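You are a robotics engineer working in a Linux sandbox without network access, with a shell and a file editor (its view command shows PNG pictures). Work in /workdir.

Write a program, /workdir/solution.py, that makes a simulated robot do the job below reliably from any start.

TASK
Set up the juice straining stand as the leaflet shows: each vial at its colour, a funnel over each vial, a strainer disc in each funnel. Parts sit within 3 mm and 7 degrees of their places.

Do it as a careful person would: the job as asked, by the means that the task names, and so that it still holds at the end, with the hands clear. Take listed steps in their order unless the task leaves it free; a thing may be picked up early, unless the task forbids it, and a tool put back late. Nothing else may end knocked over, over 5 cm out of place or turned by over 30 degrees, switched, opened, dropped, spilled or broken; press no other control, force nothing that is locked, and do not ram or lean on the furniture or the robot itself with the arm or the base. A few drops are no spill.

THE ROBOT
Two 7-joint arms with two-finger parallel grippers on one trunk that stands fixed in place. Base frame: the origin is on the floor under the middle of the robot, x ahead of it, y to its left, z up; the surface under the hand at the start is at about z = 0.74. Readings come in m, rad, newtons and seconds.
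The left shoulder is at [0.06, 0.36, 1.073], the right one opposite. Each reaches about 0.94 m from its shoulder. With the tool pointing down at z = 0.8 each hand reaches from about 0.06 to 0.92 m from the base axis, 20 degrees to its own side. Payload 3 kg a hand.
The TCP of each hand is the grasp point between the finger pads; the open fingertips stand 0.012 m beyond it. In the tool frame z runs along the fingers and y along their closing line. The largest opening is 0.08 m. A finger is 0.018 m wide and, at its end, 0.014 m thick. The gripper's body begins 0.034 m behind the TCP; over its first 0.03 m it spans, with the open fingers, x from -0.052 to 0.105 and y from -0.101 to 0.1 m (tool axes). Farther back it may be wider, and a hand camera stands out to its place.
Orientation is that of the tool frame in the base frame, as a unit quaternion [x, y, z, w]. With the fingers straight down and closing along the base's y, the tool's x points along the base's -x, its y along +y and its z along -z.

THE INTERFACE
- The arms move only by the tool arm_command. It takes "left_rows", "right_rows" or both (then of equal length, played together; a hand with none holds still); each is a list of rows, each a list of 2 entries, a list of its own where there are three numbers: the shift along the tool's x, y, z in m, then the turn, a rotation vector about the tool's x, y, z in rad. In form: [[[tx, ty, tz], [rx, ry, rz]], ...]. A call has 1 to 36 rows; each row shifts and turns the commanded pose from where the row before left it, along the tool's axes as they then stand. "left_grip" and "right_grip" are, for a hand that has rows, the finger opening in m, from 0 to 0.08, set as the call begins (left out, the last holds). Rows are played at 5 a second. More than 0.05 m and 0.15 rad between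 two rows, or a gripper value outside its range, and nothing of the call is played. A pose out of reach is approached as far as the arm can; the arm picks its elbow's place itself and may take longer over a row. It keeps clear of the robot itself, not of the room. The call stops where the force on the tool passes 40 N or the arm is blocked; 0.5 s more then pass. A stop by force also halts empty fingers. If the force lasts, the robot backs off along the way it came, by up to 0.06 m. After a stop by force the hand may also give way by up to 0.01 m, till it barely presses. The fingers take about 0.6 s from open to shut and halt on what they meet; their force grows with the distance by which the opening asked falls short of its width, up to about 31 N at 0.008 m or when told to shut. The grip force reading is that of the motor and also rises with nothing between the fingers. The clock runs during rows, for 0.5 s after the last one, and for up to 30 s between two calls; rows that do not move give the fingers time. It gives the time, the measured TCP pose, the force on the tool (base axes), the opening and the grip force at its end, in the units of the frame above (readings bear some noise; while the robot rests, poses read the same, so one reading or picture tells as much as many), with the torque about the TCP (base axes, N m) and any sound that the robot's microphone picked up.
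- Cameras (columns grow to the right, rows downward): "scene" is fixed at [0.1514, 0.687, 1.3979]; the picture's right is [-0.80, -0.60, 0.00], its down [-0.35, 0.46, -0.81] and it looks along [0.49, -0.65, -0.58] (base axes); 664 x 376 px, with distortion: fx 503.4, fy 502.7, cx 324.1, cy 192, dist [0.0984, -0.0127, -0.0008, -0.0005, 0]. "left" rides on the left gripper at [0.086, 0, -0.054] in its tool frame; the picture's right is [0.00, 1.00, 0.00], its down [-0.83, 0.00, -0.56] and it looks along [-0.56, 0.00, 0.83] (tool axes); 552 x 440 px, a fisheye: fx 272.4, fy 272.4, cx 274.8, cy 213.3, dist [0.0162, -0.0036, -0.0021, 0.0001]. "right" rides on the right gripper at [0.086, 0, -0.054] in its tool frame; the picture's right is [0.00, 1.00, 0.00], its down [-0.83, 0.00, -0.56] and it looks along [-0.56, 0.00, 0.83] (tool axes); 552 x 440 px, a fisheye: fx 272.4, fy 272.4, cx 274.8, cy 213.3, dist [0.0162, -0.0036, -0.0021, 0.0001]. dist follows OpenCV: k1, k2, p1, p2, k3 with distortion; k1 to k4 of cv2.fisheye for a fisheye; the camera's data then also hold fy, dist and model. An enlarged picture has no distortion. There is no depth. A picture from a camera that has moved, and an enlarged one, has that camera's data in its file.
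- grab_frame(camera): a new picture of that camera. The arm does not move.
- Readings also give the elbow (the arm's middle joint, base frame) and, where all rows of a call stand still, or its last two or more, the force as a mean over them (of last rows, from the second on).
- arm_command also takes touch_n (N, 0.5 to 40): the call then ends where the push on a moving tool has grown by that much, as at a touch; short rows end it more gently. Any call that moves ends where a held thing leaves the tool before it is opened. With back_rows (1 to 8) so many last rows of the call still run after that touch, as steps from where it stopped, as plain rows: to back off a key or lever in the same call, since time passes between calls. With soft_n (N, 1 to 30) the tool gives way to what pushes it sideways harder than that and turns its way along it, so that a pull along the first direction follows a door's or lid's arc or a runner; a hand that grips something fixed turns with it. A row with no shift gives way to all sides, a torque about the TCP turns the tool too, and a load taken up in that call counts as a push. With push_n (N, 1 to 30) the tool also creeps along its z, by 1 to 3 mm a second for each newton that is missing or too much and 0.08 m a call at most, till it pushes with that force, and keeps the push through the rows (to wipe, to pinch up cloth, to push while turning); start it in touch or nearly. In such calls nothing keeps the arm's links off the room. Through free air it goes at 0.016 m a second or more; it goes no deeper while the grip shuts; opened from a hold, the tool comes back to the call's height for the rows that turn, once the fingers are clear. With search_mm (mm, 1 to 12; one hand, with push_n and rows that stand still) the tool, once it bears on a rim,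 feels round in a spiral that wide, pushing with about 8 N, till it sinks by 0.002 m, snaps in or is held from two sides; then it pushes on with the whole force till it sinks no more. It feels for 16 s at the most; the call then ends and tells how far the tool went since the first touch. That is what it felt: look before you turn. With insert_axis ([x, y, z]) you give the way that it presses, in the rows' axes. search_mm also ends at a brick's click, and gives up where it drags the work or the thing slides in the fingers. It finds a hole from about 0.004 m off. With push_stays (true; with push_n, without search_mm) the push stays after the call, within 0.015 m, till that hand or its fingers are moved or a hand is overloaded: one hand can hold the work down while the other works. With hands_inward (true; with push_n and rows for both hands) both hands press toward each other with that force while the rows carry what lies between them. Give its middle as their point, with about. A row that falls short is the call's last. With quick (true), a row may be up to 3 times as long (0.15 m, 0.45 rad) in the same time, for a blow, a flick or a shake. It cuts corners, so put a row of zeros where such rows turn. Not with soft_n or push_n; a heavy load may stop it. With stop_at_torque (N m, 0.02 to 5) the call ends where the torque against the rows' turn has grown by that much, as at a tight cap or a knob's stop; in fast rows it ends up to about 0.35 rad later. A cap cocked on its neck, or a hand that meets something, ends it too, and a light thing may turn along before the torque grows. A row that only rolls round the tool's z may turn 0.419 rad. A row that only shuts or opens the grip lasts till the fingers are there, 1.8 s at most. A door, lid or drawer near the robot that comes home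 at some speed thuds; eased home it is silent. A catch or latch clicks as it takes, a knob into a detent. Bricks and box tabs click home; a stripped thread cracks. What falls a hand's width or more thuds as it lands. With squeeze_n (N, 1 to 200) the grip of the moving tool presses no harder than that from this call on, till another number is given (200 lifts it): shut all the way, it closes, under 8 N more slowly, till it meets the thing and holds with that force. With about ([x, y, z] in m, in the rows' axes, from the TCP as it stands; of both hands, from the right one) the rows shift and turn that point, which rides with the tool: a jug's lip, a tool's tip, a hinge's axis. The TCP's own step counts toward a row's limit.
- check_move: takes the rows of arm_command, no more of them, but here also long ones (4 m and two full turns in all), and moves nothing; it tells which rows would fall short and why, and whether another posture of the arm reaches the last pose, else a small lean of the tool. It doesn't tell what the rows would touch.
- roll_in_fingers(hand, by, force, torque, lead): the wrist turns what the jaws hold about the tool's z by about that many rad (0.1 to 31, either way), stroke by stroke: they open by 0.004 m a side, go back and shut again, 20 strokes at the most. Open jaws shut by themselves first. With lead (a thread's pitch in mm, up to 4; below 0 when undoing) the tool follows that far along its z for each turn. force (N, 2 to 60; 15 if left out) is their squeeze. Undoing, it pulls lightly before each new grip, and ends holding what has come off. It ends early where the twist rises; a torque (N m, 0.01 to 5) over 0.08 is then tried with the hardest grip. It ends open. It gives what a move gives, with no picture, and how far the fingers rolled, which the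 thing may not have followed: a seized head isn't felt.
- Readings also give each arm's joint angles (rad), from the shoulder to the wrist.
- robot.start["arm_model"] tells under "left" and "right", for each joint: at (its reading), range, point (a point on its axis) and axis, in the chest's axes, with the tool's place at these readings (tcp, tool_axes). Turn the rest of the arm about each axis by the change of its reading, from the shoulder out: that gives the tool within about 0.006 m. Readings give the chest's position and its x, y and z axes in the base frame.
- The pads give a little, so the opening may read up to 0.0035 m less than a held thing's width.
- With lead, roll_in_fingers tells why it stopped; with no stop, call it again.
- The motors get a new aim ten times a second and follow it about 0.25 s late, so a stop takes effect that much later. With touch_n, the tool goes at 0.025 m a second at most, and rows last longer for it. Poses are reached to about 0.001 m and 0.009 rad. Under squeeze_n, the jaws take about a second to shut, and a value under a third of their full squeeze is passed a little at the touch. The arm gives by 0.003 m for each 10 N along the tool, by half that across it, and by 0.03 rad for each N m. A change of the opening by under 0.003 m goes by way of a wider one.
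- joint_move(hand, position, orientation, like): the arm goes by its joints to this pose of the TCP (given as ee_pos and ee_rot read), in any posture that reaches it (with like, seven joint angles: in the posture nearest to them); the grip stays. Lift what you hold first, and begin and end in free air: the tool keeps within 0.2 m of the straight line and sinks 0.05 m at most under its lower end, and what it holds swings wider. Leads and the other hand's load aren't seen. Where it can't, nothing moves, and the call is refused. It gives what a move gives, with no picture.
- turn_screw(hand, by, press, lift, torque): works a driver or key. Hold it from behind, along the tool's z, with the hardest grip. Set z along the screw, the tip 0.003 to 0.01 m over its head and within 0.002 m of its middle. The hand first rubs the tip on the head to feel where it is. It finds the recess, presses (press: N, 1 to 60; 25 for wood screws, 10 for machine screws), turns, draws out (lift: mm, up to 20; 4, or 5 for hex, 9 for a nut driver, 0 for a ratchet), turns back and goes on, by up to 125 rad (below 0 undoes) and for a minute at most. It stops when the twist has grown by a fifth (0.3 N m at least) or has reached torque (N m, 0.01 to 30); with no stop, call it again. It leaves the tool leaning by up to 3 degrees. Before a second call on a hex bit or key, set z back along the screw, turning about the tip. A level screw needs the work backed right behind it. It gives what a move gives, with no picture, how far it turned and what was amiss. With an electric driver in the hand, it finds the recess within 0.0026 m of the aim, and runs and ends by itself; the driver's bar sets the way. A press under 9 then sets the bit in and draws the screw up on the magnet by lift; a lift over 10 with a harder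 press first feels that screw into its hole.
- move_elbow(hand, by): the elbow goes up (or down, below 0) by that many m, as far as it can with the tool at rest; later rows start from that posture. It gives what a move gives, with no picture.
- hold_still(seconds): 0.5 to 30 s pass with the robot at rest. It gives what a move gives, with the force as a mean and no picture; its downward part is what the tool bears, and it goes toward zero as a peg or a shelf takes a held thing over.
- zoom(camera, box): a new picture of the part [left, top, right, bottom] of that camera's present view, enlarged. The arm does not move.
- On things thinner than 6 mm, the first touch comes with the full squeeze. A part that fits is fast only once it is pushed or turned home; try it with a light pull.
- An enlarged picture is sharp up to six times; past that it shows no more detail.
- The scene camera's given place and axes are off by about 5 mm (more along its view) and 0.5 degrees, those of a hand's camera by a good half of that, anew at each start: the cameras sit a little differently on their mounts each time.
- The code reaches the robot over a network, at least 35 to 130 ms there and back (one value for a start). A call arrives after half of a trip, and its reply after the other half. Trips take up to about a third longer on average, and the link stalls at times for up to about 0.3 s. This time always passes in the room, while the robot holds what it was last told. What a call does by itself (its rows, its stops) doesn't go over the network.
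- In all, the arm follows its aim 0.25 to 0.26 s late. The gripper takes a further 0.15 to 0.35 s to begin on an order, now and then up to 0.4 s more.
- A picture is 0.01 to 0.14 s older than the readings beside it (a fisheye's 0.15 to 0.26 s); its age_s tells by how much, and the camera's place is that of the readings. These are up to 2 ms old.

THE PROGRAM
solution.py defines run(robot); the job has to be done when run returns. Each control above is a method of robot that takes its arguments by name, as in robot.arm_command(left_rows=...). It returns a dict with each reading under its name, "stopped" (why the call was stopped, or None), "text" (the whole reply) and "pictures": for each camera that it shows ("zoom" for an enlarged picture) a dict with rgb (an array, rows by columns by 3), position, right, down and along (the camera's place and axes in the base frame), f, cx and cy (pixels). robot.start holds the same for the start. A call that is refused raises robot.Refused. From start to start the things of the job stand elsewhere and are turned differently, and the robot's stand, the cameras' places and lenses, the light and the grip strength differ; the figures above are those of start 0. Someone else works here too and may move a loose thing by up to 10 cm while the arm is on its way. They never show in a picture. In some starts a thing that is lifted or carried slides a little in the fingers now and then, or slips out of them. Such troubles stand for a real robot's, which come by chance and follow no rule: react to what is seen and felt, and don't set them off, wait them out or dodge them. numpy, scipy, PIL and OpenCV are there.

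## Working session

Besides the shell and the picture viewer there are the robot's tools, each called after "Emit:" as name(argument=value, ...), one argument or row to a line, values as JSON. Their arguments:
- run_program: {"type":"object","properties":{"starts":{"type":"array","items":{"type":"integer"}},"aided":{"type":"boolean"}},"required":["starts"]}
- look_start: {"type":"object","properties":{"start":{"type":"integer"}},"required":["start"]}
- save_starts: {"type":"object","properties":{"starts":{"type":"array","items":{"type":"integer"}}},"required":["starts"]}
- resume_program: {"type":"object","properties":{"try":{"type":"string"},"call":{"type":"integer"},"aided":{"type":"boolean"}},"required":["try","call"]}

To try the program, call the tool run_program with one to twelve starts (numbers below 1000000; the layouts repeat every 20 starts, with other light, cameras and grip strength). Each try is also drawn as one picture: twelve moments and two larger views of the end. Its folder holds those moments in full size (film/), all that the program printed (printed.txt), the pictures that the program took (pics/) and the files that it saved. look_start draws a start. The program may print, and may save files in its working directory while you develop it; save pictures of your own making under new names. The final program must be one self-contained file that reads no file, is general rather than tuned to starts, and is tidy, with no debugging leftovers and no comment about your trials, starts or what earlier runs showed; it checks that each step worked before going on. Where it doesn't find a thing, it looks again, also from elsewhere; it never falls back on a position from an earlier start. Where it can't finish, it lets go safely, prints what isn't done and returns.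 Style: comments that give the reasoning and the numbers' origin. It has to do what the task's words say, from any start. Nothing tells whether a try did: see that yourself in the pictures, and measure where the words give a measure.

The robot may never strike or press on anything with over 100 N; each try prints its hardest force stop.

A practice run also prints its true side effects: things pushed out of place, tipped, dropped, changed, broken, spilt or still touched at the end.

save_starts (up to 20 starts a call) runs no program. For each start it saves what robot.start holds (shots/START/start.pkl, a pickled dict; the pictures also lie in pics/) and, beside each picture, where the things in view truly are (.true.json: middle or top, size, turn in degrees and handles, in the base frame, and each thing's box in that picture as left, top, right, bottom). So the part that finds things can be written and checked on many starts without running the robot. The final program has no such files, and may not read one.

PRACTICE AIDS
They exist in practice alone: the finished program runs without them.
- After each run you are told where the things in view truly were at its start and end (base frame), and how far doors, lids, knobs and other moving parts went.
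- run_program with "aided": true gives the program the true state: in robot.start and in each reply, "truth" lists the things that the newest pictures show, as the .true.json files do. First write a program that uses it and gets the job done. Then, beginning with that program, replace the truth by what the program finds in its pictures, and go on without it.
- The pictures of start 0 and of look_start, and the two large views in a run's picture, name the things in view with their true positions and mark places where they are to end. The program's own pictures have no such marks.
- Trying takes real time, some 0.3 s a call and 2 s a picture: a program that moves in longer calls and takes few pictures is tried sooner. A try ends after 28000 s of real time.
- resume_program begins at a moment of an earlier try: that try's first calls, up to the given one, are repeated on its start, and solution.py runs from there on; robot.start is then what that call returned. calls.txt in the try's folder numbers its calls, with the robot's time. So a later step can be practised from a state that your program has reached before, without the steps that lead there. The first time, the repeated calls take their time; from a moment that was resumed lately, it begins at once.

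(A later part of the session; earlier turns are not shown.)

```bash
cd /workdir; cat src/c_motion.py; cat src/d_bench.py
```

```text
# ---------------------------------------------------------------------------------------------
# Arms

class Trouble(Exception):
    """A step did not go as planned. The job takes stock and tries again."""


STILL = [[0.0, 0.0, 0.0], [0.0, 0.0, 0.0]]
OPEN = 0.08


def glide(start, end, step=0.025, long_way=False):
    """Poses a row apart on the straight line to end, with the closing line kept level.

    The turn is a swing about the vertical, either way round, and a tilt in the tool's frame.
    """
    swing = np.angle(complex(*end[:2, 1]) / complex(*start[:2, 1]))
    if long_way:
        swing -= np.copysign(2 * np.pi, swing)
    tilt = Rotation.from_matrix(start[:3, :3].T @ turn(-swing * UP) @ end[:3, :3]).as_rotvec()
    shift = end[:3, 3] - start[:3, 3]
    count = int(max(np.linalg.norm(shift) / step, (abs(swing) + np.linalg.norm(tilt)) / 0.14)) + 1
    return [pose(turn(share * swing * UP) @ start[:3, :3] @ turn(share * tilt),
                 start[:3, 3] + share * shift) for share in np.arange(1, count + 1) / count]


def withdrawn(tool, length):
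    """The pose so far up, but square to the closing line, so that open fingers slide off a part."""
    return shifted(tool, length * unit(UP - tool[2, 1] * tool[:3, 1]))


def rows_along(start, path):
    steps = [np.linalg.inv(a) @ b for a, b in zip([start, *path], path)]
    return [[step[:3, 3].tolist(), Rotation.from_matrix(step[:3, :3]).as_rotvec().tolist()]
            for step in steps]


class Arm:
    """One arm with its hand and camera. Every move is counted from the pose that it last read."""

    LIMB_RADIUS = 0.075
    ELBOW_RADIUS = 0.135  # its housing stands out to the sides

    def __init__(self, robot, name):
        self.robot, self.name = robot, name
        self.side = 1 if name == 'left' else -1
        model, chest = robot.start['arm_model'][name], np.array(robot.start['chest position'])
        self.home, self.limits = np.array(model['at']), np.array(model['range']).T
        self.axes, self.points = unit(np.array(model['axis'])), model['point'] + chest
        self.home_tool = pose(np.transpose(model['tool_axes']), model['tcp'] + chest)
        self.mount = Mount()
        self.read(robot.start)

    def rest(self, wall):
        """A pose high up and to its own side, so that the other arm can pass under it."""
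        return pose(DOWNWARD, (0.50, max(0.42 * self.side, wall + 0.16), 1.20))

    def read(self, reply):
        self.tool = pose(Rotation.from_quat(reply[f'{self.name}_ee_rot']).as_matrix(),
                         reply[f'{self.name}_ee_pos'])
        self.joints = np.array(reply[f'{self.name}_joint angles'])
        self.width = reply[f'{self.name}_gripper_width']

    def is_at(self, target, shift, angle):
        return distance(self.tool, target) < shift and angle_between(self.tool, target) < angle

    def chain(self, joints):
        """The tool's pose, and each joint's point and axis, at these joint angles."""
        frame, points, axes = np.eye(4), [], []
        rotations = turn(self.axes * (joints - self.home)[:, None])
        for rotation, point, axis in zip(rotations, self.points, self.axes):
            frame = frame @ pose(rotation, point - rotation @ point)
            points.append(apply(frame, point))
            axes.append(frame[:3, :3] @ axis)
        return frame @ self.home_tool, np.array(points), np.array(axes)

    def foresee(self, joints, path, margin=0.06):
        """The joint angles at the path's end and the limbs' middles, elbow first, along it.

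        Like the robot, it moves the joints as little as it can. The result is None if that
        leads out of reach or brings a joint within the margin of its stop. A joint that is
        there already may stay.
        """
        low = np.minimum(self.limits[0] + margin, joints - 0.02)
        high = np.maximum(self.limits[1] - margin, joints + 0.02)
        limbs = []
        for target in path:
            for _ in range(8):
                tool, points, axes = self.chain(joints)
                twist = Rotation.from_matrix(target[:3, :3] @ tool[:3, :3].T).as_rotvec()
                error = np.r_[target[:3, 3] - tool[:3, 3], 0.2 * twist]
                if np.linalg.norm(error) < 5e-4:
                    break
                gain = np.vstack([np.cross(axes, tool[:3, 3] - points).T, 0.2 * axes.T])
                joints = joints + gain.T @ np.linalg.solve(gain @ gain.T + 1e-4 * np.eye(6), error)
            else:
                return None
            if np.any(joints < low) or np.any(joints > high):
                return None
            limbs.append([*np.linspace(points[3], points[4], 5), apply(tool, -0.21 * UP)])
        return joints, np.array(limbs)

    def stretch(self, tool):
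        """About how far the wrist would be from the shoulder. It is 0.207 m behind the TCP and
        0.088 m to the side, which it turns to the shoulder."""
        x, y, z = into(tool, self.points[0])
        return np.hypot(np.hypot(x, y) - 0.088, z + 0.207)

    def can_follow(self, path):
        """Asks the robot, which also knows its own body, about at most 36 poses of the path."""
        chosen = np.unique(np.linspace(0, len(path) - 1, 36).round().astype(int))
        rows = rows_along(self.tool, [path[i] for i in chosen])
        try:
            reply = self.robot.check_move(**{f'{self.name}_rows': rows})
        except self.robot.Refused:
            return False
        return 'short' not in reply['text']

    def command(self, rows, grip=None, **options):
        """Plays the rows and returns the reply of the last call, which may be a stopped one."""
        if grip is not None:
            options[f'{self.name}_grip'] = float(grip)
        for first in range(0, len(rows), 36):
            reply = self.robot.arm_command(**{f'{self.name}_rows': rows[first:first + 36]},
                                           **options)
            self.read(reply)
            if reply['stopped']:
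                break
        return reply

    def follow(self, path, grip=None):
        """Goes along the path through free air. Two still rows let the lagging arm catch up."""
        reply = self.command(rows_along(self.tool, path) + [STILL] * 2, grip)
        if reply['stopped'] or not self.is_at(path[-1], 0.012, 0.06):
            raise Trouble(f"the {self.name} hand did not arrive: {reply['stopped']}")

    def settle(self, target):
        """Friction leaves the tool about 1 mm off; a few more nudges bring it within 0.3 mm."""
        for _ in range(3):
            if self.is_at(target, 0.0003, 0.01):
                break
            self.follow(glide(self.tool, target))

    def feel(self, target, step, force):
        """Goes toward the target in rows of this length till the push grows by so many newtons."""
        return self.command(rows_along(self.tool, glide(self.tool, target, step)) + [STILL],
                            touch_n=force)

    def grip(self, opening):
        self.command([STILL], opening)

    def better_posture(self, wall):
        """The usual joint angles for this pose if the elbow has wandered 0.03 m off, or None.

        They are no better if they bring the elbow to the wall.
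        """
        for long_way in (False, True):
            foreseen = self.foresee(self.home, glide(self.home_tool, self.tool, 0.05, long_way))
            if foreseen and abs(foreseen[0][6] - self.joints[6]) < 2:  # wound the same way
                elbow, usual = (self.chain(joints)[1][3] for joints in (self.joints, foreseen[0]))
                clear = usual[1] > min(wall + self.ELBOW_RADIUS, elbow[1])
                return foreseen[0] if clear and np.linalg.norm(elbow - usual) > 0.03 else None
        return None

    def take_posture(self, tool, joints):
        """Moves by the joints. False if the robot finds no way; then nothing has moved."""
        orientation = Rotation.from_matrix(tool[:3, :3]).as_quat()
        try:
            self.read(self.robot.joint_move(hand=self.name, position=tool[:3, 3].tolist(),
                                            orientation=orientation.tolist(), like=joints.tolist()))
        except self.robot.Refused:
            return False
        return True

    def look(self):
        picture = self.robot.grab_frame(camera=self.name)['pictures'][self.name]
        return View(picture, self.mount, self.width)


# ---------------------------------------------------------------------------------------------
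# What is where

STEPS = (VIAL, PILLAR, BAR, FUNNEL, DISC)  # the leaflet's order
NEEDED = {BAR: 1, VIAL: 5, DISC: 5, FUNNEL: 5, PILLAR: 2}  # searched for in this order
# An outline on its own thing matches by 0.5 to 0.9, on another thing mostly by under 0.4.
SURE = 0.58  # enough without a closer look
FOUND = 0.44
THERE = 0.36  # enough where the thing is expected, and in a single view


class Seat:
    """A place for a part: its frame, in that of the thing that bears it.

    depth: how far above this place the part first meets what bears it, if it is off centre.
    """

    def __init__(self, shape, bearer, position, depth, hue=None, rotation=np.eye(3)):
        self.shape, self.bearer, self.depth, self.hue = shape, bearer, depth, hue
        self.local = pose(rotation, position)
        self.cost = 0.0  # of a spare seat: that of the move onward

    @property
    def at(self):
        return self.bearer.at @ self.local

    def holds(self, part):
        """Within 3 mm and 5 degrees. A part in a hole cannot be that far off; one on its rim is."""
        return (part.axis @ self.at[:3, 2] > np.cos(np.radians(5))
                and distance(part.at, self.at) < 0.003)

    def straighten(self, part):
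        """The pose in this seat that is the least turn from the part's present one."""
        if self.shape is BAR:
            return min(spins(BAR, self.at), key=lambda at: angle_between(at, part.at))
        return pose(turn(turn_between(part.axis, self.at[:3, 2])) @ part.at[:3, :3], self.at[:3, 3])


def find_base(views, low, high):
    """The base, if the views show it within this box."""
    search = Search(views, [])
    guesses = search.plates(BASE, TABLE + BASE.thickness, low, high, np.arange(-44, 45, 2))
    return next((base for base, score in search.best(guesses, STANDING) if score > 0.42), None)


class Bench:
    """The things on the table as last seen."""

    def __init__(self):
        self.base = self.rack = self.leaflet = None
        self.origin = None  # where the base first stood, which tells where the table is
        self.parts = []
        self.label_hues = []
        self.at_first = None  # a Search of the first views, in which all parts are accounted for

    @property
    def things(self):
        return [thing for thing in (self.base, self.rack, self.leaflet) if thing] + self.parts

    @property
    def area(self):
        """The box of table top round the base in which loose parts can stand."""
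        return self.origin[:2] + (-0.2, -0.58), self.origin[:2] + (0.38, 0.6)

    @property
    def wall(self):
        """The y of the wall to the right. It stands some 0.05 m beyond the end of the table."""
        return self.area[0][1] - 0.055

    def without(self, thing):
        return [other for other in self.things if other is not thing]

    def of(self, shape):
        return [part for part in self.parts if part.shape is shape]

    def lacking(self):
        return [shape for shape, count in NEEDED.items() if len(self.of(shape)) < count]

    def complete(self):
        return bool(self.rack and self.leaflet and not self.lacking())

    def seats(self, shape):
        """The leaflet's places for this shape, left to right, as far as their bearers stand."""
        if shape is VIAL:
            return [Seat(VIAL, self.base, (0, y, -HOLE_DEPTH), HOLE_DEPTH, hue)
                    for y, hue in zip(VIAL_HOLES, self.label_hues)]
        if shape is PILLAR:
            return [Seat(PILLAR, self.base, (0, y, -HOLE_DEPTH), HOLE_DEPTH) for y in PILLAR_HOLES]
        if shape is BAR:
            top = SHOULDER - HOLE_DEPTH + BAR.thickness
            return [Seat(BAR, self.base, (0, 0, top), PILLAR.height - SHOULDER)]
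        if shape is FUNNEL:
            seats = [Seat(FUNNEL, bar, (0, y, -CUP), CUP)
                     for bar in self.placed(BAR) for y in VIAL_HOLES]
        else:
            seats = [Seat(DISC, funnel, CUP_FLOOR * UP, FUNNEL.height - CUP_FLOOR)
                     for funnel in self.placed(FUNNEL)]
        return sorted(seats, key=lambda seat: -seat.at[1, 3])

    def rack_seats(self):
        return [Seat(FUNNEL, self.rack, hole - CUP * UP, CUP) for hole in RACK_HOLES if self.rack]

    def spare_seats(self, part, lying=False):
        """Free places where the part can wait, clear of the stand; near and roomy ones first."""
        shape = part.shape
        if shape is FUNNEL and not lying:  # on the table it would stand on its thin stem
            return self.free(self.rack_seats())
        # From 0.125 m beside the holes, the hand's body (0.102 m) clears what stands in them.
        if shape is BAR:
            spots = product((-0.155, -0.14, -0.127, 0.127, 0.14), np.arange(-0.2, 0.21, 0.01), [0])
        else:
            spots = [(x, y, 0) for x in (-0.14, -0.07, 0, 0.07, 0.14)
                     for y in np.arange(-0.48, 0.5, 0.03) if abs(x) > 0.1 or abs(y) > 0.27]
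        spots = np.array(list(spots))
        rotations = [turn(heading * np.pi / 6 * UP) @ turn([0, np.radians(lean), 0])
                     for heading in range(12) for lean in shape.leans] if lying else [np.eye(3)]
        seats = [Seat(shape, self.base, position, 0, rotation=rotation)
                 for rotation in rotations
                 for position in spots - (rotation @ shape.middle) * [1, 1, 0]
                 - (BASE.thickness + (shape.cloud @ rotation[2]).min()) * UP]
        points = np.array([apply(seat.at, shape.cloud if shape is BAR else shape.corners)
                           for seat in seats])
        gaps = np.min([other.distance(points).min(1) for other in self.without(part)], 0)
        ample = 0.1 if lying else 0.05  # a slanted hand needs more room
        costs = [distance(seat.at, part.at) for seat in seats] - 4 * np.minimum(gaps, ample)
        varied, apart = [], 0.11 if lying else 0.045
        for seat in (seats[i] for i in np.argsort(costs) if gaps[i] > 0.008):
            if all(distance(seat.local, other.local) + 0.13 * angle_between(seat.local, other.local)
                   > apart for other in varied):
                varied.append(seat)
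                if len(varied) == (48 if lying else 16):
                    break
        return varied

    def as_built_up_to(self, part, others=()):
        """A copy as it will be at the part's step, with only those others that are then left."""
        bench, earlier = copy(self), STEPS[:STEPS.index(part.shape)]
        bench.parts = [part] + [other for other in others if other.shape not in earlier]
        for shape in earlier:
            for seat in bench.seats(shape):
                bench.parts.append(Thing(shape, seat.at))
                bench.parts[-1].bearer = seat.bearer
        return bench

    def tasks(self, parts):
        """Pairs of one of these parts and a free place of the leaflet for it.

        Funnels and discs go in from left to right, so the right hand has room beside each.
        """
        return [(part, seat) for part in parts for seat in self.free(self.seats(part.shape))[
            :1 if part.shape in (FUNNEL, DISC) else None] if self.suits(part, seat)]

    def label_for(self, hue):
        return max(self.label_hues, key=lambda label: np.cos(label - hue))

    def suits(self, part, seat):
        """A vial belongs at the label that is nearest to it in hue; other parts are all alike."""
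        return seat.hue is None or seat.hue == self.label_for(part.hue)

    def placed(self, shape):
        return [part for part in self.of(shape) if part.bearer]

    def loose(self, shape):
        return [part for part in self.of(shape) if not part.bearer]

    def free(self, seats):
        return [seat for seat in seats
                if all(distance(part.at, seat.at) > 0.012 for part in self.of(seat.shape))]

    def note_seat(self, part):
        """Records whether the part is in a place of the leaflet that is right for it."""
        part.bearer = next((seat.bearer for seat in self.seats(part.shape)
                            if seat.holds(part) and self.suits(part, seat)), None)
        part.base_at = np.linalg.inv(part.at) @ self.base.at

    def shift(self, thing, at):
        """Records a new pose for the thing; what it bears goes with it."""
        change = at @ np.linalg.inv(thing.at)
        thing.at = at
        for part in self.parts:
            if part.bearer is thing:
                self.shift(part, change @ part.at)

    def forget(self, part):
        for other in [other for other in self.parts if other.bearer is part]:
            self.forget(other)
        if part in self.parts:
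            self.parts.remove(part)

    def refit(self, thing, views, held=(), least=THERE):
        """Measures the thing anew. Returns whether it is there; None if the views cannot tell."""
        others = self.without(thing) + list(held)
        views, tried = best_views(thing, views, others), []
        rolls = isinstance(thing.shape, Round) and np.sin(thing.lean) > 0.7
        for aside in (0, 0.007, -0.007) if rolls else (0,):  # as far as the opened fingers let it
            trial = Thing(thing.shape, shifted(thing.at, aside * np.cross(thing.axis, UP)))
            fit(trial, SETTLED if thing.lean < 0.05 else RESTING, views, others)
            tried.append((*match(trial, views, others), trial))
        score, share, trial = max(tried, key=lambda entry: entry[0])
        if share < 0.15:
            return None
        if score > least:
            self.shift(thing, trial.at)
            return True
        return False if share > 0.4 else None

    def review(self, views, reach):
        """Checks the parts within reach of a camera. Forgets and returns those that are gone.

        A part in its place was measured better then, before others hid it, so it keeps its pose.
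        """
        gone = []
        for part in self.parts:
            near = [view for view in views if np.linalg.norm(part.middle - view.eye) < reach
                    and view.visible_outline(part, self.things)[2] > 0.6]
            before = part.at
            if near and self.refit(part, near) is False:
                gone.append(part)
            if part.bearer:
                self.shift(part, before)
        for part in gone:
            self.forget(part)
        return gone

    def read_labels(self, views):
        chosen = best_views(self.base, views)
        patch = plane_grid((LABEL_X - 0.006, -0.015), (LABEL_X + 0.007, 0.016), 0, 0.003)
        self.label_hues = [
            np.angle(tint(apply(self.base.at, patch.reshape(-1, 3) + (0, y, 0)), chosen, []))
            for y in VIAL_HOLES]

    def plausible(self, part, views):
        """Rules out a guess that is clutter seen from the first, or a vial of no lacking colour."""
        if self.at_first and self.at_first.rate(
                part, best_views(part, self.at_first.views, self.at_first.known)) > 0.3:
            return False
        if part.shape is not VIAL:
            return True
        colour = tint_of(part, views, self.things)
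        hues = [hue for hue in self.label_hues
                if all(self.label_for(vial.hue) != hue for vial in self.of(VIAL))]
        # The palest vial has a saturation of 0.17, and each is within 15 degrees of its label.
        return (abs(colour) > 0.1 and self.label_for(np.angle(colour)) in hues
                and np.cos(self.label_for(np.angle(colour)) - np.angle(colour)) > 0.8)

    def admit(self, part, views):
        """Takes in a part that has been found, if one is lacking and it is no known part."""
        if part.shape in self.lacking() and self.plausible(part, views) and all(
                np.linalg.norm(part.middle - other.middle) > 0.018 for other in self.parts):
            if part.shape is VIAL:
                part.hue = np.angle(tint_of(part, views, self.things))
            tell_ends(part, views, self.things)
            self.parts.append(part)
            self.note_seat(part)

    def find_fixtures(self, views):
        """Searches for the base, the rack and the leaflet, unless they are where they were."""
        low, high = self.area
        if self.refit(self.base, views) is False and (base := find_base(views, low, high)):
            self.shift(self.base, base.at)
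        if not self.rack:  # it is screwed to the table
            search = Search(views, [self.base])
            guesses = search.plates(RACK, TABLE + RACK_TOP, low, high, np.arange(-40, 41, 4))
            self.rack = next((rack for rack, score in search.best(guesses, STANDING)
                              if score > 0.32), None)  # funnels may hide all its holes
        if not self.leaflet or self.refit(self.leaflet, views) is False:
            search, middle = Search(views, [self.base]), self.base.middle[:2]
            guesses = search.leaflets(middle + (0.05, -0.3), middle + (0.36, 0.3))
            self.leaflet = next((leaflet for leaflet, score in search.best(guesses, STANDING)
                                 if score > FOUND), self.leaflet)

    def find_upright(self, views):
        """Takes in the lacking parts that plainly stand in a seat or on the table."""
        for shape in self.lacking():
            seats = self.seats(shape) + (self.rack_seats() if shape is FUNNEL else [])
            for seat in self.free(seats):
                part = Thing(shape, seat.at)
                if self.refit(part, views, least=FOUND):
                    self.admit(part, views)
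            if shape in self.lacking():
                search = Search(views, self.things)
                guesses = self.guesses(search, shape, 4 * NEEDED[shape] + 4, True, leans=(0,))
                for part, score in search.best(guesses, STANDING, NEEDED[shape]):
                    if score > SURE:
                        self.admit(part, views)

    def guesses(self, search, shape, count, on_table, box=None, leans=None):
        """Guesses for a part on the table, or else on or against a thing."""
        low, high = box or self.area
        # A funnel may also lie upside down, or at any lean with its stem under something.
        leans = on_table and (leans or (0, *shape.leans, *(30, 45, 74, 180) * (shape is FUNNEL)))
        if shape is BAR:
            return [guess for rise in ([0] if leans else np.arange(0.012, 0.11, 0.012))
                    for guess in search.plates(BAR, TABLE + BAR.thickness + rise, low, high,
                                               np.arange(-90, 90, 2))]
        layers = TABLE + Search.CUBE * np.arange(0.5, 1 if leans else 6)
        centres = np.vstack([plane_grid(low, high, z, Search.CUBE).reshape(-1, 3) for z in layers])
        if self.leaflet:
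            _, along, out = into(self.leaflet.at, centres).T
            centres = centres[(out > 0) | (np.abs(along) > 0.2)]  # nothing gets behind it
        if leans:
            return search.rounds(shape, search.busy(centres)[:250], count, leans)
        gaps = np.min([thing.distance(centres) for thing in self.without(self.leaflet)], 0)
        return search.rounds(shape, search.busy(centres[gaps < 0.04])[:100], count)

    def suspects(self, views, on_table):
        """Where the lacking parts might be, with how well they match there."""
        search = Search(views, self.things)
        guesses = ([guess for guess in self.guesses(search, shape, 30, on_table)
                    if self.plausible(guess, views)] for shape in self.lacking())
        return [suspect for some in guesses for suspect in search.best(some, LOOSE, 4)]

    def identify(self, guess, views):
        """The lacking part that best explains close views of the guess's spot, and its match."""
        search, found = Search(views, self.things), [(guess, 0.0)]
        box = guess.middle[:2] - 0.03, guess.middle[:2] + 0.035
        for shape in self.lacking():
            guesses = (self.guesses(search, shape, 10, True, box)
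                       + self.guesses(search, shape, 10, False, box))
            found += search.best(guesses + [copy(guess)] * (guess.shape is shape), LOOSE)
        return max(found, key=lambda pair: pair[1])
```

```bash
cd /workdir; export OMP_NUM_THREADS=1 OPENBLAS_NUM_THREADS=1; cat t59.py; python t59.py | tail -80; ls runs | tail -15
```

```text
import re,numpy as np
np.set_printoptions(precision=1,suppress=True,linewidth=200)
T={120:((710,50),'p709,208 p709,-108 b709,49 v708,161 f708,49 d708,106 v709,106 f708,161 d707,161 v708,50 f709,-7 d709,-63 v708,-6 f708,105 d708,-7 v708,-61'),
121:((410,0),'p409,158 p409,-158 b409,-1 v410,113 f408,56 d407,110 v408,56 f409,-2 d408,56 v409,0 f409,-113 d409,-1 v409,-56 f408,-56 d407,-57 v408,-112'),
123:((610,0),'p609,-159 p609,157 b609,-1 v609,112 f608,-1 d607,110 v609,55 f610,55 d611,55 v609,1 f608,110 d607,-112 v608,-56 f608,-57 d608,0 v608,-112'),
125:((560,50),'p559,-108 p559,208 b559,49 v558,161 f559,48 d558,48 v558,105 f559,161 d559,161 v558,49 f559,-63 d558,-63 v558,-6 f560,104 d561,103 v559,-63'),
129:((610,50),'p609,-108 p609,207 b608,49 v608,161 f608,105 d608,161 v608,105 f608,-64 d607,48 v609,49 f608,49 d607,-64 v609,-7 f608,-6 d607,105 v608,-63'),
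130:((660,100),'p659,-59 p659,257 b659,99 v658,213 f660,211 d659,211 v658,157 f660,99 d660,100 v658,100 f660,155 d658,-14 v658,45 f658,-14 d661,42 v659,-13'),
131:((660,50),'p659,207 p659,-109 b659,49 v658,161 f660,105 d657,49 v658,105 f658,49 d659,-7 v658,50 f659,-8 d659,104 v659,-7 f659,-63 d659,161 v660,-63'),
133:((660,50),'p659,208 p659,-108 b659,50 v658,161 f658,106 d658,161 v658,105 f658,50 d658,105 v659,49 f658,-6 d658,50 v659,-7 f658,162 d659,-7 v659,-63'),
136:((610,100),'p608,-58 p609,258 b609,99 v608,212 f608,156 d609,43 v609,156 f608,43 d609,99 v608,100 f609,212 d609,-13 v608,43 f609,99 d608,211 v608,-12'),
137:((560,50),'p559,208 p559,-108 b559,51 v558,161 f557,-6 d558,49 v558,105 f558,50 d557,-7 v560,51 f558,162 d558,-62 v558,-7 f558,106 d556,162 v558,-63'),
138:((610,50),'p608,-109 p609,207 b609,48 v609,163 f609,105 d607,49 v610,106 f608,-63 d608,-8 v608,50 f609,161 d608,-62 v609,-6 f609,-7 d608,161 v609,-62')}
R={}
for s,(c,t) in T.items():
    tr=[(w[0],np.array(w[1:].split(','),float)-c) for w in t.split()]
    for l in open(f'runs/018_start{s}/dbg.txt'):
        if m:=re.search(r' plan (\w+) .* (left|right) gap \d+ \S+>(\S+)/(\S+) to \[(.*?)\]',l): pl=m; ce=None
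        if m:=re.search(r'held view \d+ sc (\S+) slip \((.*?)\) \[(.*?)\]',l): he=m
        if m:=re.search(r'centre sc (\S+) sh (\S+) part-seat \((.*?)\) in base \((.*?)\) moved \((.*?)\)',l): ce=m
        if (m:=re.search(r' placed (\w+) \((.*?)\)',l)) and ce:
            v=lambda x:np.array(x.split(),float); y=v(pl[5])[1]*1e3-c[1]; hy=min((158,112,56,0,-56,-112,-158),key=lambda h:abs(h-y))
            g=lambda k:next((p-(0,hy) for n,p in tr if n==k and abs(p[1]-hy)<5),None)
            e=g(m[1][0])
            if e is not None:
                R.setdefault(m[1],[]).append(e)
                if m[1]=='disc': print(s,hy,pl[2][0],pl[3],pl[4],'swing',v(he[3])[1],'sc',ce[1],ce[2],'p-s',v(ce[3])[:2],'mv',v(ce[5])[:2],'after',v(m[2])[:2],'TRUE',e+(1,0),'fun',None if g('f') is None else g('f')+(1,0))
for k,v in R.items(): print(k,len(v),np.mean(v,0).round(2).tolist(),np.std(v,0).round(2).tolist())
120 112 l 0 0 swing -0.4 sc 0.48 0.25 p-s [ 0.3 -0.5] mv [-0.3  1.7] after [-0.5  0.8] TRUE [-2. -1.] fun [-1. -1.]
120 56 l 0 0 swing 0.0 sc 0.57 0.18 p-s [1.3 1.3] mv [-1.5  0.2] after [0.  1.1] TRUE [-1.  0.] fun [-1. -1.]
120 -56 r 30 0 swing -1.1 sc 0.63 0.23 p-s [0.1 0.4] mv [0.4 1.5] after [-1.3  0.5] TRUE [-1. -1.] fun [ 0. -1.]
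120 -112 r 30 0 swing -0.0 sc 0.58 0.23 p-s [ 0.5 -0.5] mv [-0.7  1. ] after [0.2 0.3] TRUE [ 0. -1.] fun None
121 112 r 15 10 swing -1.5 sc 0.64 0.22 p-s [0.7 0.7] mv [-1.2 -0.3] after [-1.5  0. ] TRUE [-2. -2.] fun None
121 56 r 16 30 swing -0.0 sc 0.59 0.22 p-s [0.  0.9] mv [-0.3  1.1] after [-0.7  0.8] TRUE [-1.  0.] fun [-1.  0.]
121 0 r 30 30 swing -0.0 sc 0.44 0.21 p-s [-0.9 -0.2] mv [0.5 1.3] after [-0.1  0.3] TRUE [ 0. -1.] fun [ 0. -2.]
121 -56 l -14 0 swing -1.7 sc 0.49 0.22 p-s [ 1.2 -0.5] mv [-1.5  1.6] after [-1.5 -0. ] TRUE [-2. -1.] fun [-1.  0.]
123 112 r 0 0 swing -1.3 sc 0.66 0.23 p-s [0.6 0.6] mv [0.5 0.7] after [-0.9  0.2] TRUE [-2. -2.] fun [-1. -2.]
123 56 r 0 0 swing -0.0 sc 0.64 0.24 p-s [3.5 1.1] mv [-1.2  0.7] after [1.  0.1] TRUE [ 2. -1.] fun [ 1. -1.]
123 0 r -0 0 swing -0.0 sc 0.62 0.26 p-s [0.3 1.4] mv [-0.2  0.1] after [-0.4  1. ] TRUE [-1.  0.] fun [-1. -1.]
123 -112 r 1 0 swing -1.1 sc 0.62 0.22 p-s [0.7 0.2] mv [-0.2  2. ] after [-0.6  0.7] TRUE [-2.  0.] fun None
125 112 r 90 -0 swing -1.3 sc 0.47 0.18 p-s [-0.1 -0.4] mv [0.7 2.8] after [ 0.4 -0.1] TRUE [ 0. -1.] fun [ 0. -1.]
125 56 r 91 -0 swing 0.1 sc 0.33 0.18 p-s [0. 0.] mv [0. 0.] after [-0.3  0.6] TRUE [ 2. -3.] fun [ 1. -2.]
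125 0 r 30 -0 swing -2.2 sc 0.54 0.19 p-s [0.7 0.7] mv [-1.1  0.6] after [-1.3 -0. ] TRUE [-1. -2.] fun [ 0. -2.]
125 -112 r 15 -0 swing -1.8 sc 0.59 0.20 p-s [ 0.9 -0. ] mv [-1.8  1.3] after [-1.1  0. ] TRUE [-1. -1.] fun [ 0. -1.]
129 112 r 0 0 swing -1.8 sc 0.57 0.23 p-s [1.3 1.2] mv [ 0.3 -2.7] after [-0.1 -0.8] TRUE [-1. -1.] fun None
129 56 r 0 0 swing -1.6 sc 0.63 0.23 p-s [0.2 0.1] mv [-0.3 -1.4] after [-1.   0.4] TRUE [-2. -1.] fun [-1. -1.]
129 0 r 0 0 swing -1.1 sc 0.57 0.23 p-s [1.2 0.3] mv [-1.6 -2.3] after [-0.3 -0.8] TRUE [-2. -2.] fun [-1. -1.]
129 -112 r 45 0 swing -1.8 sc 0.57 0.23 p-s [0.1 0.5] mv [-0.7 -0.6] after [-1.4 -0.2] TRUE [-2. -2.] fun [-1. -2.]
130 112 l 0 0 swing -0.1 sc 0.57 0.22 p-s [-0.  -0.2] mv [-1.   1.5] after [-0.4  1.1] TRUE [ 0. -1.] fun [ 1. -1.]
130 0 r 59 0 swing 0.9 sc 0.47 0.18 p-s [-0.5  0.9] mv [ 1.1 -0.4] after [0.2 0.1] TRUE [1. 0.] fun [ 1. -1.]
130 -56 r 59 0 swing -0.6 sc 0.46 0.24 p-s [-0.4 -1. ] mv [0.4 2.3] after [ 0.4 -0.5] TRUE [ 2. -2.] fun None
130 -112 r 59 0 swing -2.6 sc 0.52 0.22 p-s [0.7 0.9] mv [0.2 1.3] after [-0.2 -0.1] TRUE [-1. -2.] fun [-1. -2.]
131 112 l 0 0 swing -1.3 sc 0.65 0.22 p-s [-0.2  0.6] mv [-0.2  1.2] after [0.1 1.5] TRUE [ 0. -1.] fun None
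131 56 r -0 0 swing 0.0 sc 0.54 0.23 p-s [0.3 1.1] mv [-0.8 -0.1] after [-1.1  0. ] TRUE [ 0. -2.] fun [ 1. -1.]
131 0 r 0 0 swing -1.4 sc 0.56 0.22 p-s [0.6 0.9] mv [-1.4  0.3] after [-1.5 -0.3] TRUE [-2. -1.] fun [-1. -1.]
131 -56 r -0 0 swing -0.4 sc 0.61 0.23 p-s [-0.8  0.4] mv [0.7 1.3] after [-1.3  1. ] TRUE [ 0. -1.] fun [ 0. -2.]
133 112 l -0 0 swing -1.2 sc 0.53 0.23 p-s [1.9 0.2] mv [ 0.  -1.4] after [-0.  -0.4] TRUE [-1. -1.] fun [-1.  0.]
133 56 l -0 0 swing -2.0 sc 0.49 0.18 p-s [1.5 0.3] mv [-0.9 -1.2] after [-0.1 -0.7] TRUE [-1. -1.] fun [-1.  0.]
133 0 r -0 0 swing -0.0 sc 0.39 0.16 p-s [0.4 0.6] mv [ 0.5 -1.7] after [-0.9  0.5] TRUE [-1.  0.] fun [-1.  0.]
133 -56 r -0 0 swing -1.6 sc 0.40 0.16 p-s [-0.4  0.4] mv [ 2.3 -2.3] after [-0.  -0.6] TRUE [ 0. -1.] fun [-1.  0.]
136 112 l 0 0 swing -0.0 sc 0.63 0.23 p-s [ 0.4 -0.8] mv [-1.   0.6] after [-0.7 -0.4] TRUE [-1. -1.] fun [0. 0.]
136 0 r 90 -0 swing 0.0 sc 0.53 0.23 p-s [0.1 0.8] mv [-0.6  0.8] after [-0.4 -0.3] TRUE [ 0. -1.] fun [ 0. -1.]
136 -56 r 90 -0 swing -0.0 sc 0.44 0.25 p-s [0.  1.3] mv [-0.2  0.1] after [ 0.7 -0.3] TRUE [ 0. -1.] fun [-1. -1.]
136 -112 r 75 -0 swing -0.5 sc 0.55 0.23 p-s [-0.9  0.6] mv [1.4 1.1] after [0.2 1.9] TRUE [ 0. -1.] fun None
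137 112 r 0 0 swing -1.1 sc 0.70 0.22 p-s [1.2 0.8] mv [-1.1 -2.1] after [-1.1  0. ] TRUE [-3.  0.] fun [-1.  0.]
137 0 r 0 0 swing -0.8 sc 0.66 0.23 p-s [0.7 1. ] mv [-0.9 -2.3] after [-0.2 -0.1] TRUE [-1. -1.] fun [-1.  0.]
137 -56 r 0 0 swing -0.7 sc 0.62 0.22 p-s [0.9 0.3] mv [-0.5 -1.4] after [-1.1 -0.3] TRUE [-2. -1.] fun [-2.  0.]
137 -112 r 0 0 swing -0.3 sc 0.68 0.23 p-s [0.3 1.2] mv [-0.7 -1. ] after [-0.3  0.3] TRUE [-1.  0.] fun None
138 112 l 0 0 swing -1.1 sc 0.71 0.22 p-s [1.1 1.2] mv [-0.3 -1.2] after [-0.3  0.3] TRUE [-1. -1.] fun [ 0. -1.]
138 0 r -0 0 swing -1.6 sc 0.51 0.18 p-s [0.2 0.3] mv [-0.6  0.9] after [-1.7  0.4] TRUE [-2. -1.] fun None
138 -56 r 0 0 swing -1.1 sc 0.63 0.20 p-s [0.7 0.9] mv [-0.9 -0.5] after [-1.1 -0.1] TRUE [-1. -2.] fun [ 0. -1.]
138 -112 r 0 0 swing -1.6 sc 0.67 0.23 p-s [0.6 0.7] mv [-0.5  0.8] after [-1.   1.2] TRUE [-1.  0.] fun [-1. -1.]
vial 55 [-1.53, -0.33] [0.63, 0.71]
pillar 22 [-1.09, -0.41] [0.29, 0.49]
bar 11 [-1.09, -0.82] [0.29, 0.72]
funnel 43 [-1.44, -0.88] [0.76, 0.65]
disc 44 [-1.8, -1.05] [1.12, 0.71]
017_start113
017_start118
017_start119
018_start120
018_start121
018_start123
018_start125
018_start127
018_start129
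018_start130
018_start131
018_start133
018_start136
018_start137
018_start138
```

```bash
cd /workdir; sed -n 1,30p src/a_shapes.py; grep -n "^VIAL\|^DISC\|^FUNNEL\|^CUP\|^BAR\|^BASE\|^PILLAR" -A3 src/a_shapes.py | head -70; sed -n '/^class Thing/,$p' src/a_shapes.py
```

```text
"""Sets up the juice straining stand in the leaflet's order: vials, pillars, bar, funnels, discs.

The hand cameras find every thing by fitting its known outline to the edges in their pictures.
Each part is then looked at from close by, picked up, measured again in the fingers, lowered
into its seat by touch and checked there. Lengths are in m, angles in rad unless said otherwise.
"""
from copy import copy
from functools import lru_cache
from itertools import islice, product

import cv2
import numpy as np
from scipy.linalg import block_diag
from scipy.ndimage import gaussian_filter
from scipy.spatial.transform import Rotation

UP = np.array([0.0, 0.0, 1.0])
DOWNWARD = np.diag([-1.0, 1.0, -1.0])  # the tool with its fingers straight down
TABLE = 0.74


def turn(vector):
    return Rotation.from_rotvec(vector).as_matrix()


def turn_between(a, b):
    """The rotation vector of the shortest turn that takes direction a to direction b."""
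    cross = np.cross(a, b)
    sine = np.linalg.norm(cross)
    if sine < 1e-9:
228:VIAL = Round('vial', [(0.014, 0, 0.062)], (0.050, 0.056, 0.060, 0.036, 0.021, 0.006), (90,),
229-             bore=0.012)
230:PILLAR = Round('pillar', [(0.011, 0, 0.076), (0.0044, 0.076, 0.092)],
231-               (0.065, 0.071, 0.052, 0.037, 0.022, 0.007), (90,))
232:FUNNEL = Round('funnel', [(0.0038, 0, 0.012), (0.0098, 0.0173, 0.028), (0.021, 0.028, 0.056)],
233-               (0.045, 0.050, 0.038, 0.032), (58, 90), bore=0.0185)
234:DISC = Round('disc', [(0.017, 0, 0.003), (0.0034, 0.003, 0.029), (0.0064, 0.031, 0.045)],
235-             (0.039, 0.042, 0.032, 0.001), (104,))
236-
237:VIAL_HOLES = 0.056 * np.arange(2, -3, -1)  # along the base and the bar, from the robot's left
238:PILLAR_HOLES = (0.158, -0.158)
239-HOLE_DEPTH = 0.013  # of all holes in the base
240-SHOULDER = 0.076  # the height on a pillar at which the bar rests
241:CUP = 0.028  # the height on a funnel at which it rests on the bar
242:CUP_FLOOR = 0.0315  # the height in a funnel at which a disc rests
243-LABEL_X = -0.0305  # the coloured labels are 17 x 36 mm and lie in front of their holes
244-
245:BASE = Plate('base', (-0.044, -0.18), (0.036, 0.18), 0.021,
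246-             [circle((0, y, 0), 0.0146, 0.004) for y in VIAL_HOLES]
247-             + [circle((0, y, 0), 0.0114, 0.004) for y in PILLAR_HOLES]
248-             + [rectangle((LABEL_X - 0.0085, y - 0.018), (LABEL_X + 0.0085, y + 0.018), 0, 0.008)
--
252:BAR = Plate('bar', (-0.022, -0.174), (0.022, 0.174), 0.012,
253-            [circle((0, y, 0), 0.0107, 0.003) for y in VIAL_HOLES]
254-            + [circle((0, y, 0), 0.0048, 0.003) for y in PILLAR_HOLES])
255-RACK_HOLES = [(0, -0.056, 0), (0, 0, 0), (0, 0.056, 0), (0.06, -0.028, 0), (0.06, 0.028, 0)]
class Thing:
    """A shape at a pose. A vial also has a hue, and a part in its place a thing that bears it."""

    def __init__(self, shape, at=None):
        self.shape, self.at = shape, at
        self.hue = self.bearer = None
        self.base_at = np.eye(4)  # of a thing that bears others: the base's pose in its frame
        self.vetted = False  # whether it is known to stay within reach as the stand grows

    def put(self, rotation, middle):
        self.at = pose(rotation, middle - rotation @ self.shape.middle)
        return self

    @property
    def axis(self):
        return self.at[:3, 2]

    @property
    def middle(self):
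        return apply(self.at, self.shape.middle)

    @property
    def cloud(self):
        return apply(self.at, self.shape.cloud)

    @property
    def lean(self):
        return np.arccos(np.clip(self.axis[2], -1, 1))

    def distance(self, points):
        return self.shape.distance(into(self.at, points))

    def can_rest(self, others, slack):
        """Whether it touches the table or one of the others, and is mostly outside them."""
        cloud = self.cloud
        height = cloud[:, 2].min() - TABLE
        gaps = np.min([np.ones(len(cloud))] + [other.distance(cloud) for other in others], 0)
        return height > -slack and min(height, gaps.min()) < slack and np.mean(gaps < -slack) < 0.25

    def settle(self):
        """A part found within 4 mm of the table rests on it; if nearly upright, then upright."""
        if self.cloud[:, 2].min() < TABLE + 0.004:
            if self.lean < np.radians(2 if self.shape is BAR else 5):
                self.put(turn(turn_between(self.axis, UP)) @ self.at[:3, :3], self.middle)
            self.at = shifted(self.at, (TABLE - self.cloud[:, 2].min()) * UP)

    def hides(self, points, eye, grow):
        return self.shape.hides(into(self.at, points), into(self.at, eye), grow)

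    def outline(self, eye):
        rows = self.shape.outline(into(self.at, eye))
        return apply(self.at, rows[:, :3]), rows[:, 3:] @ self.at[:3, :3].T
```

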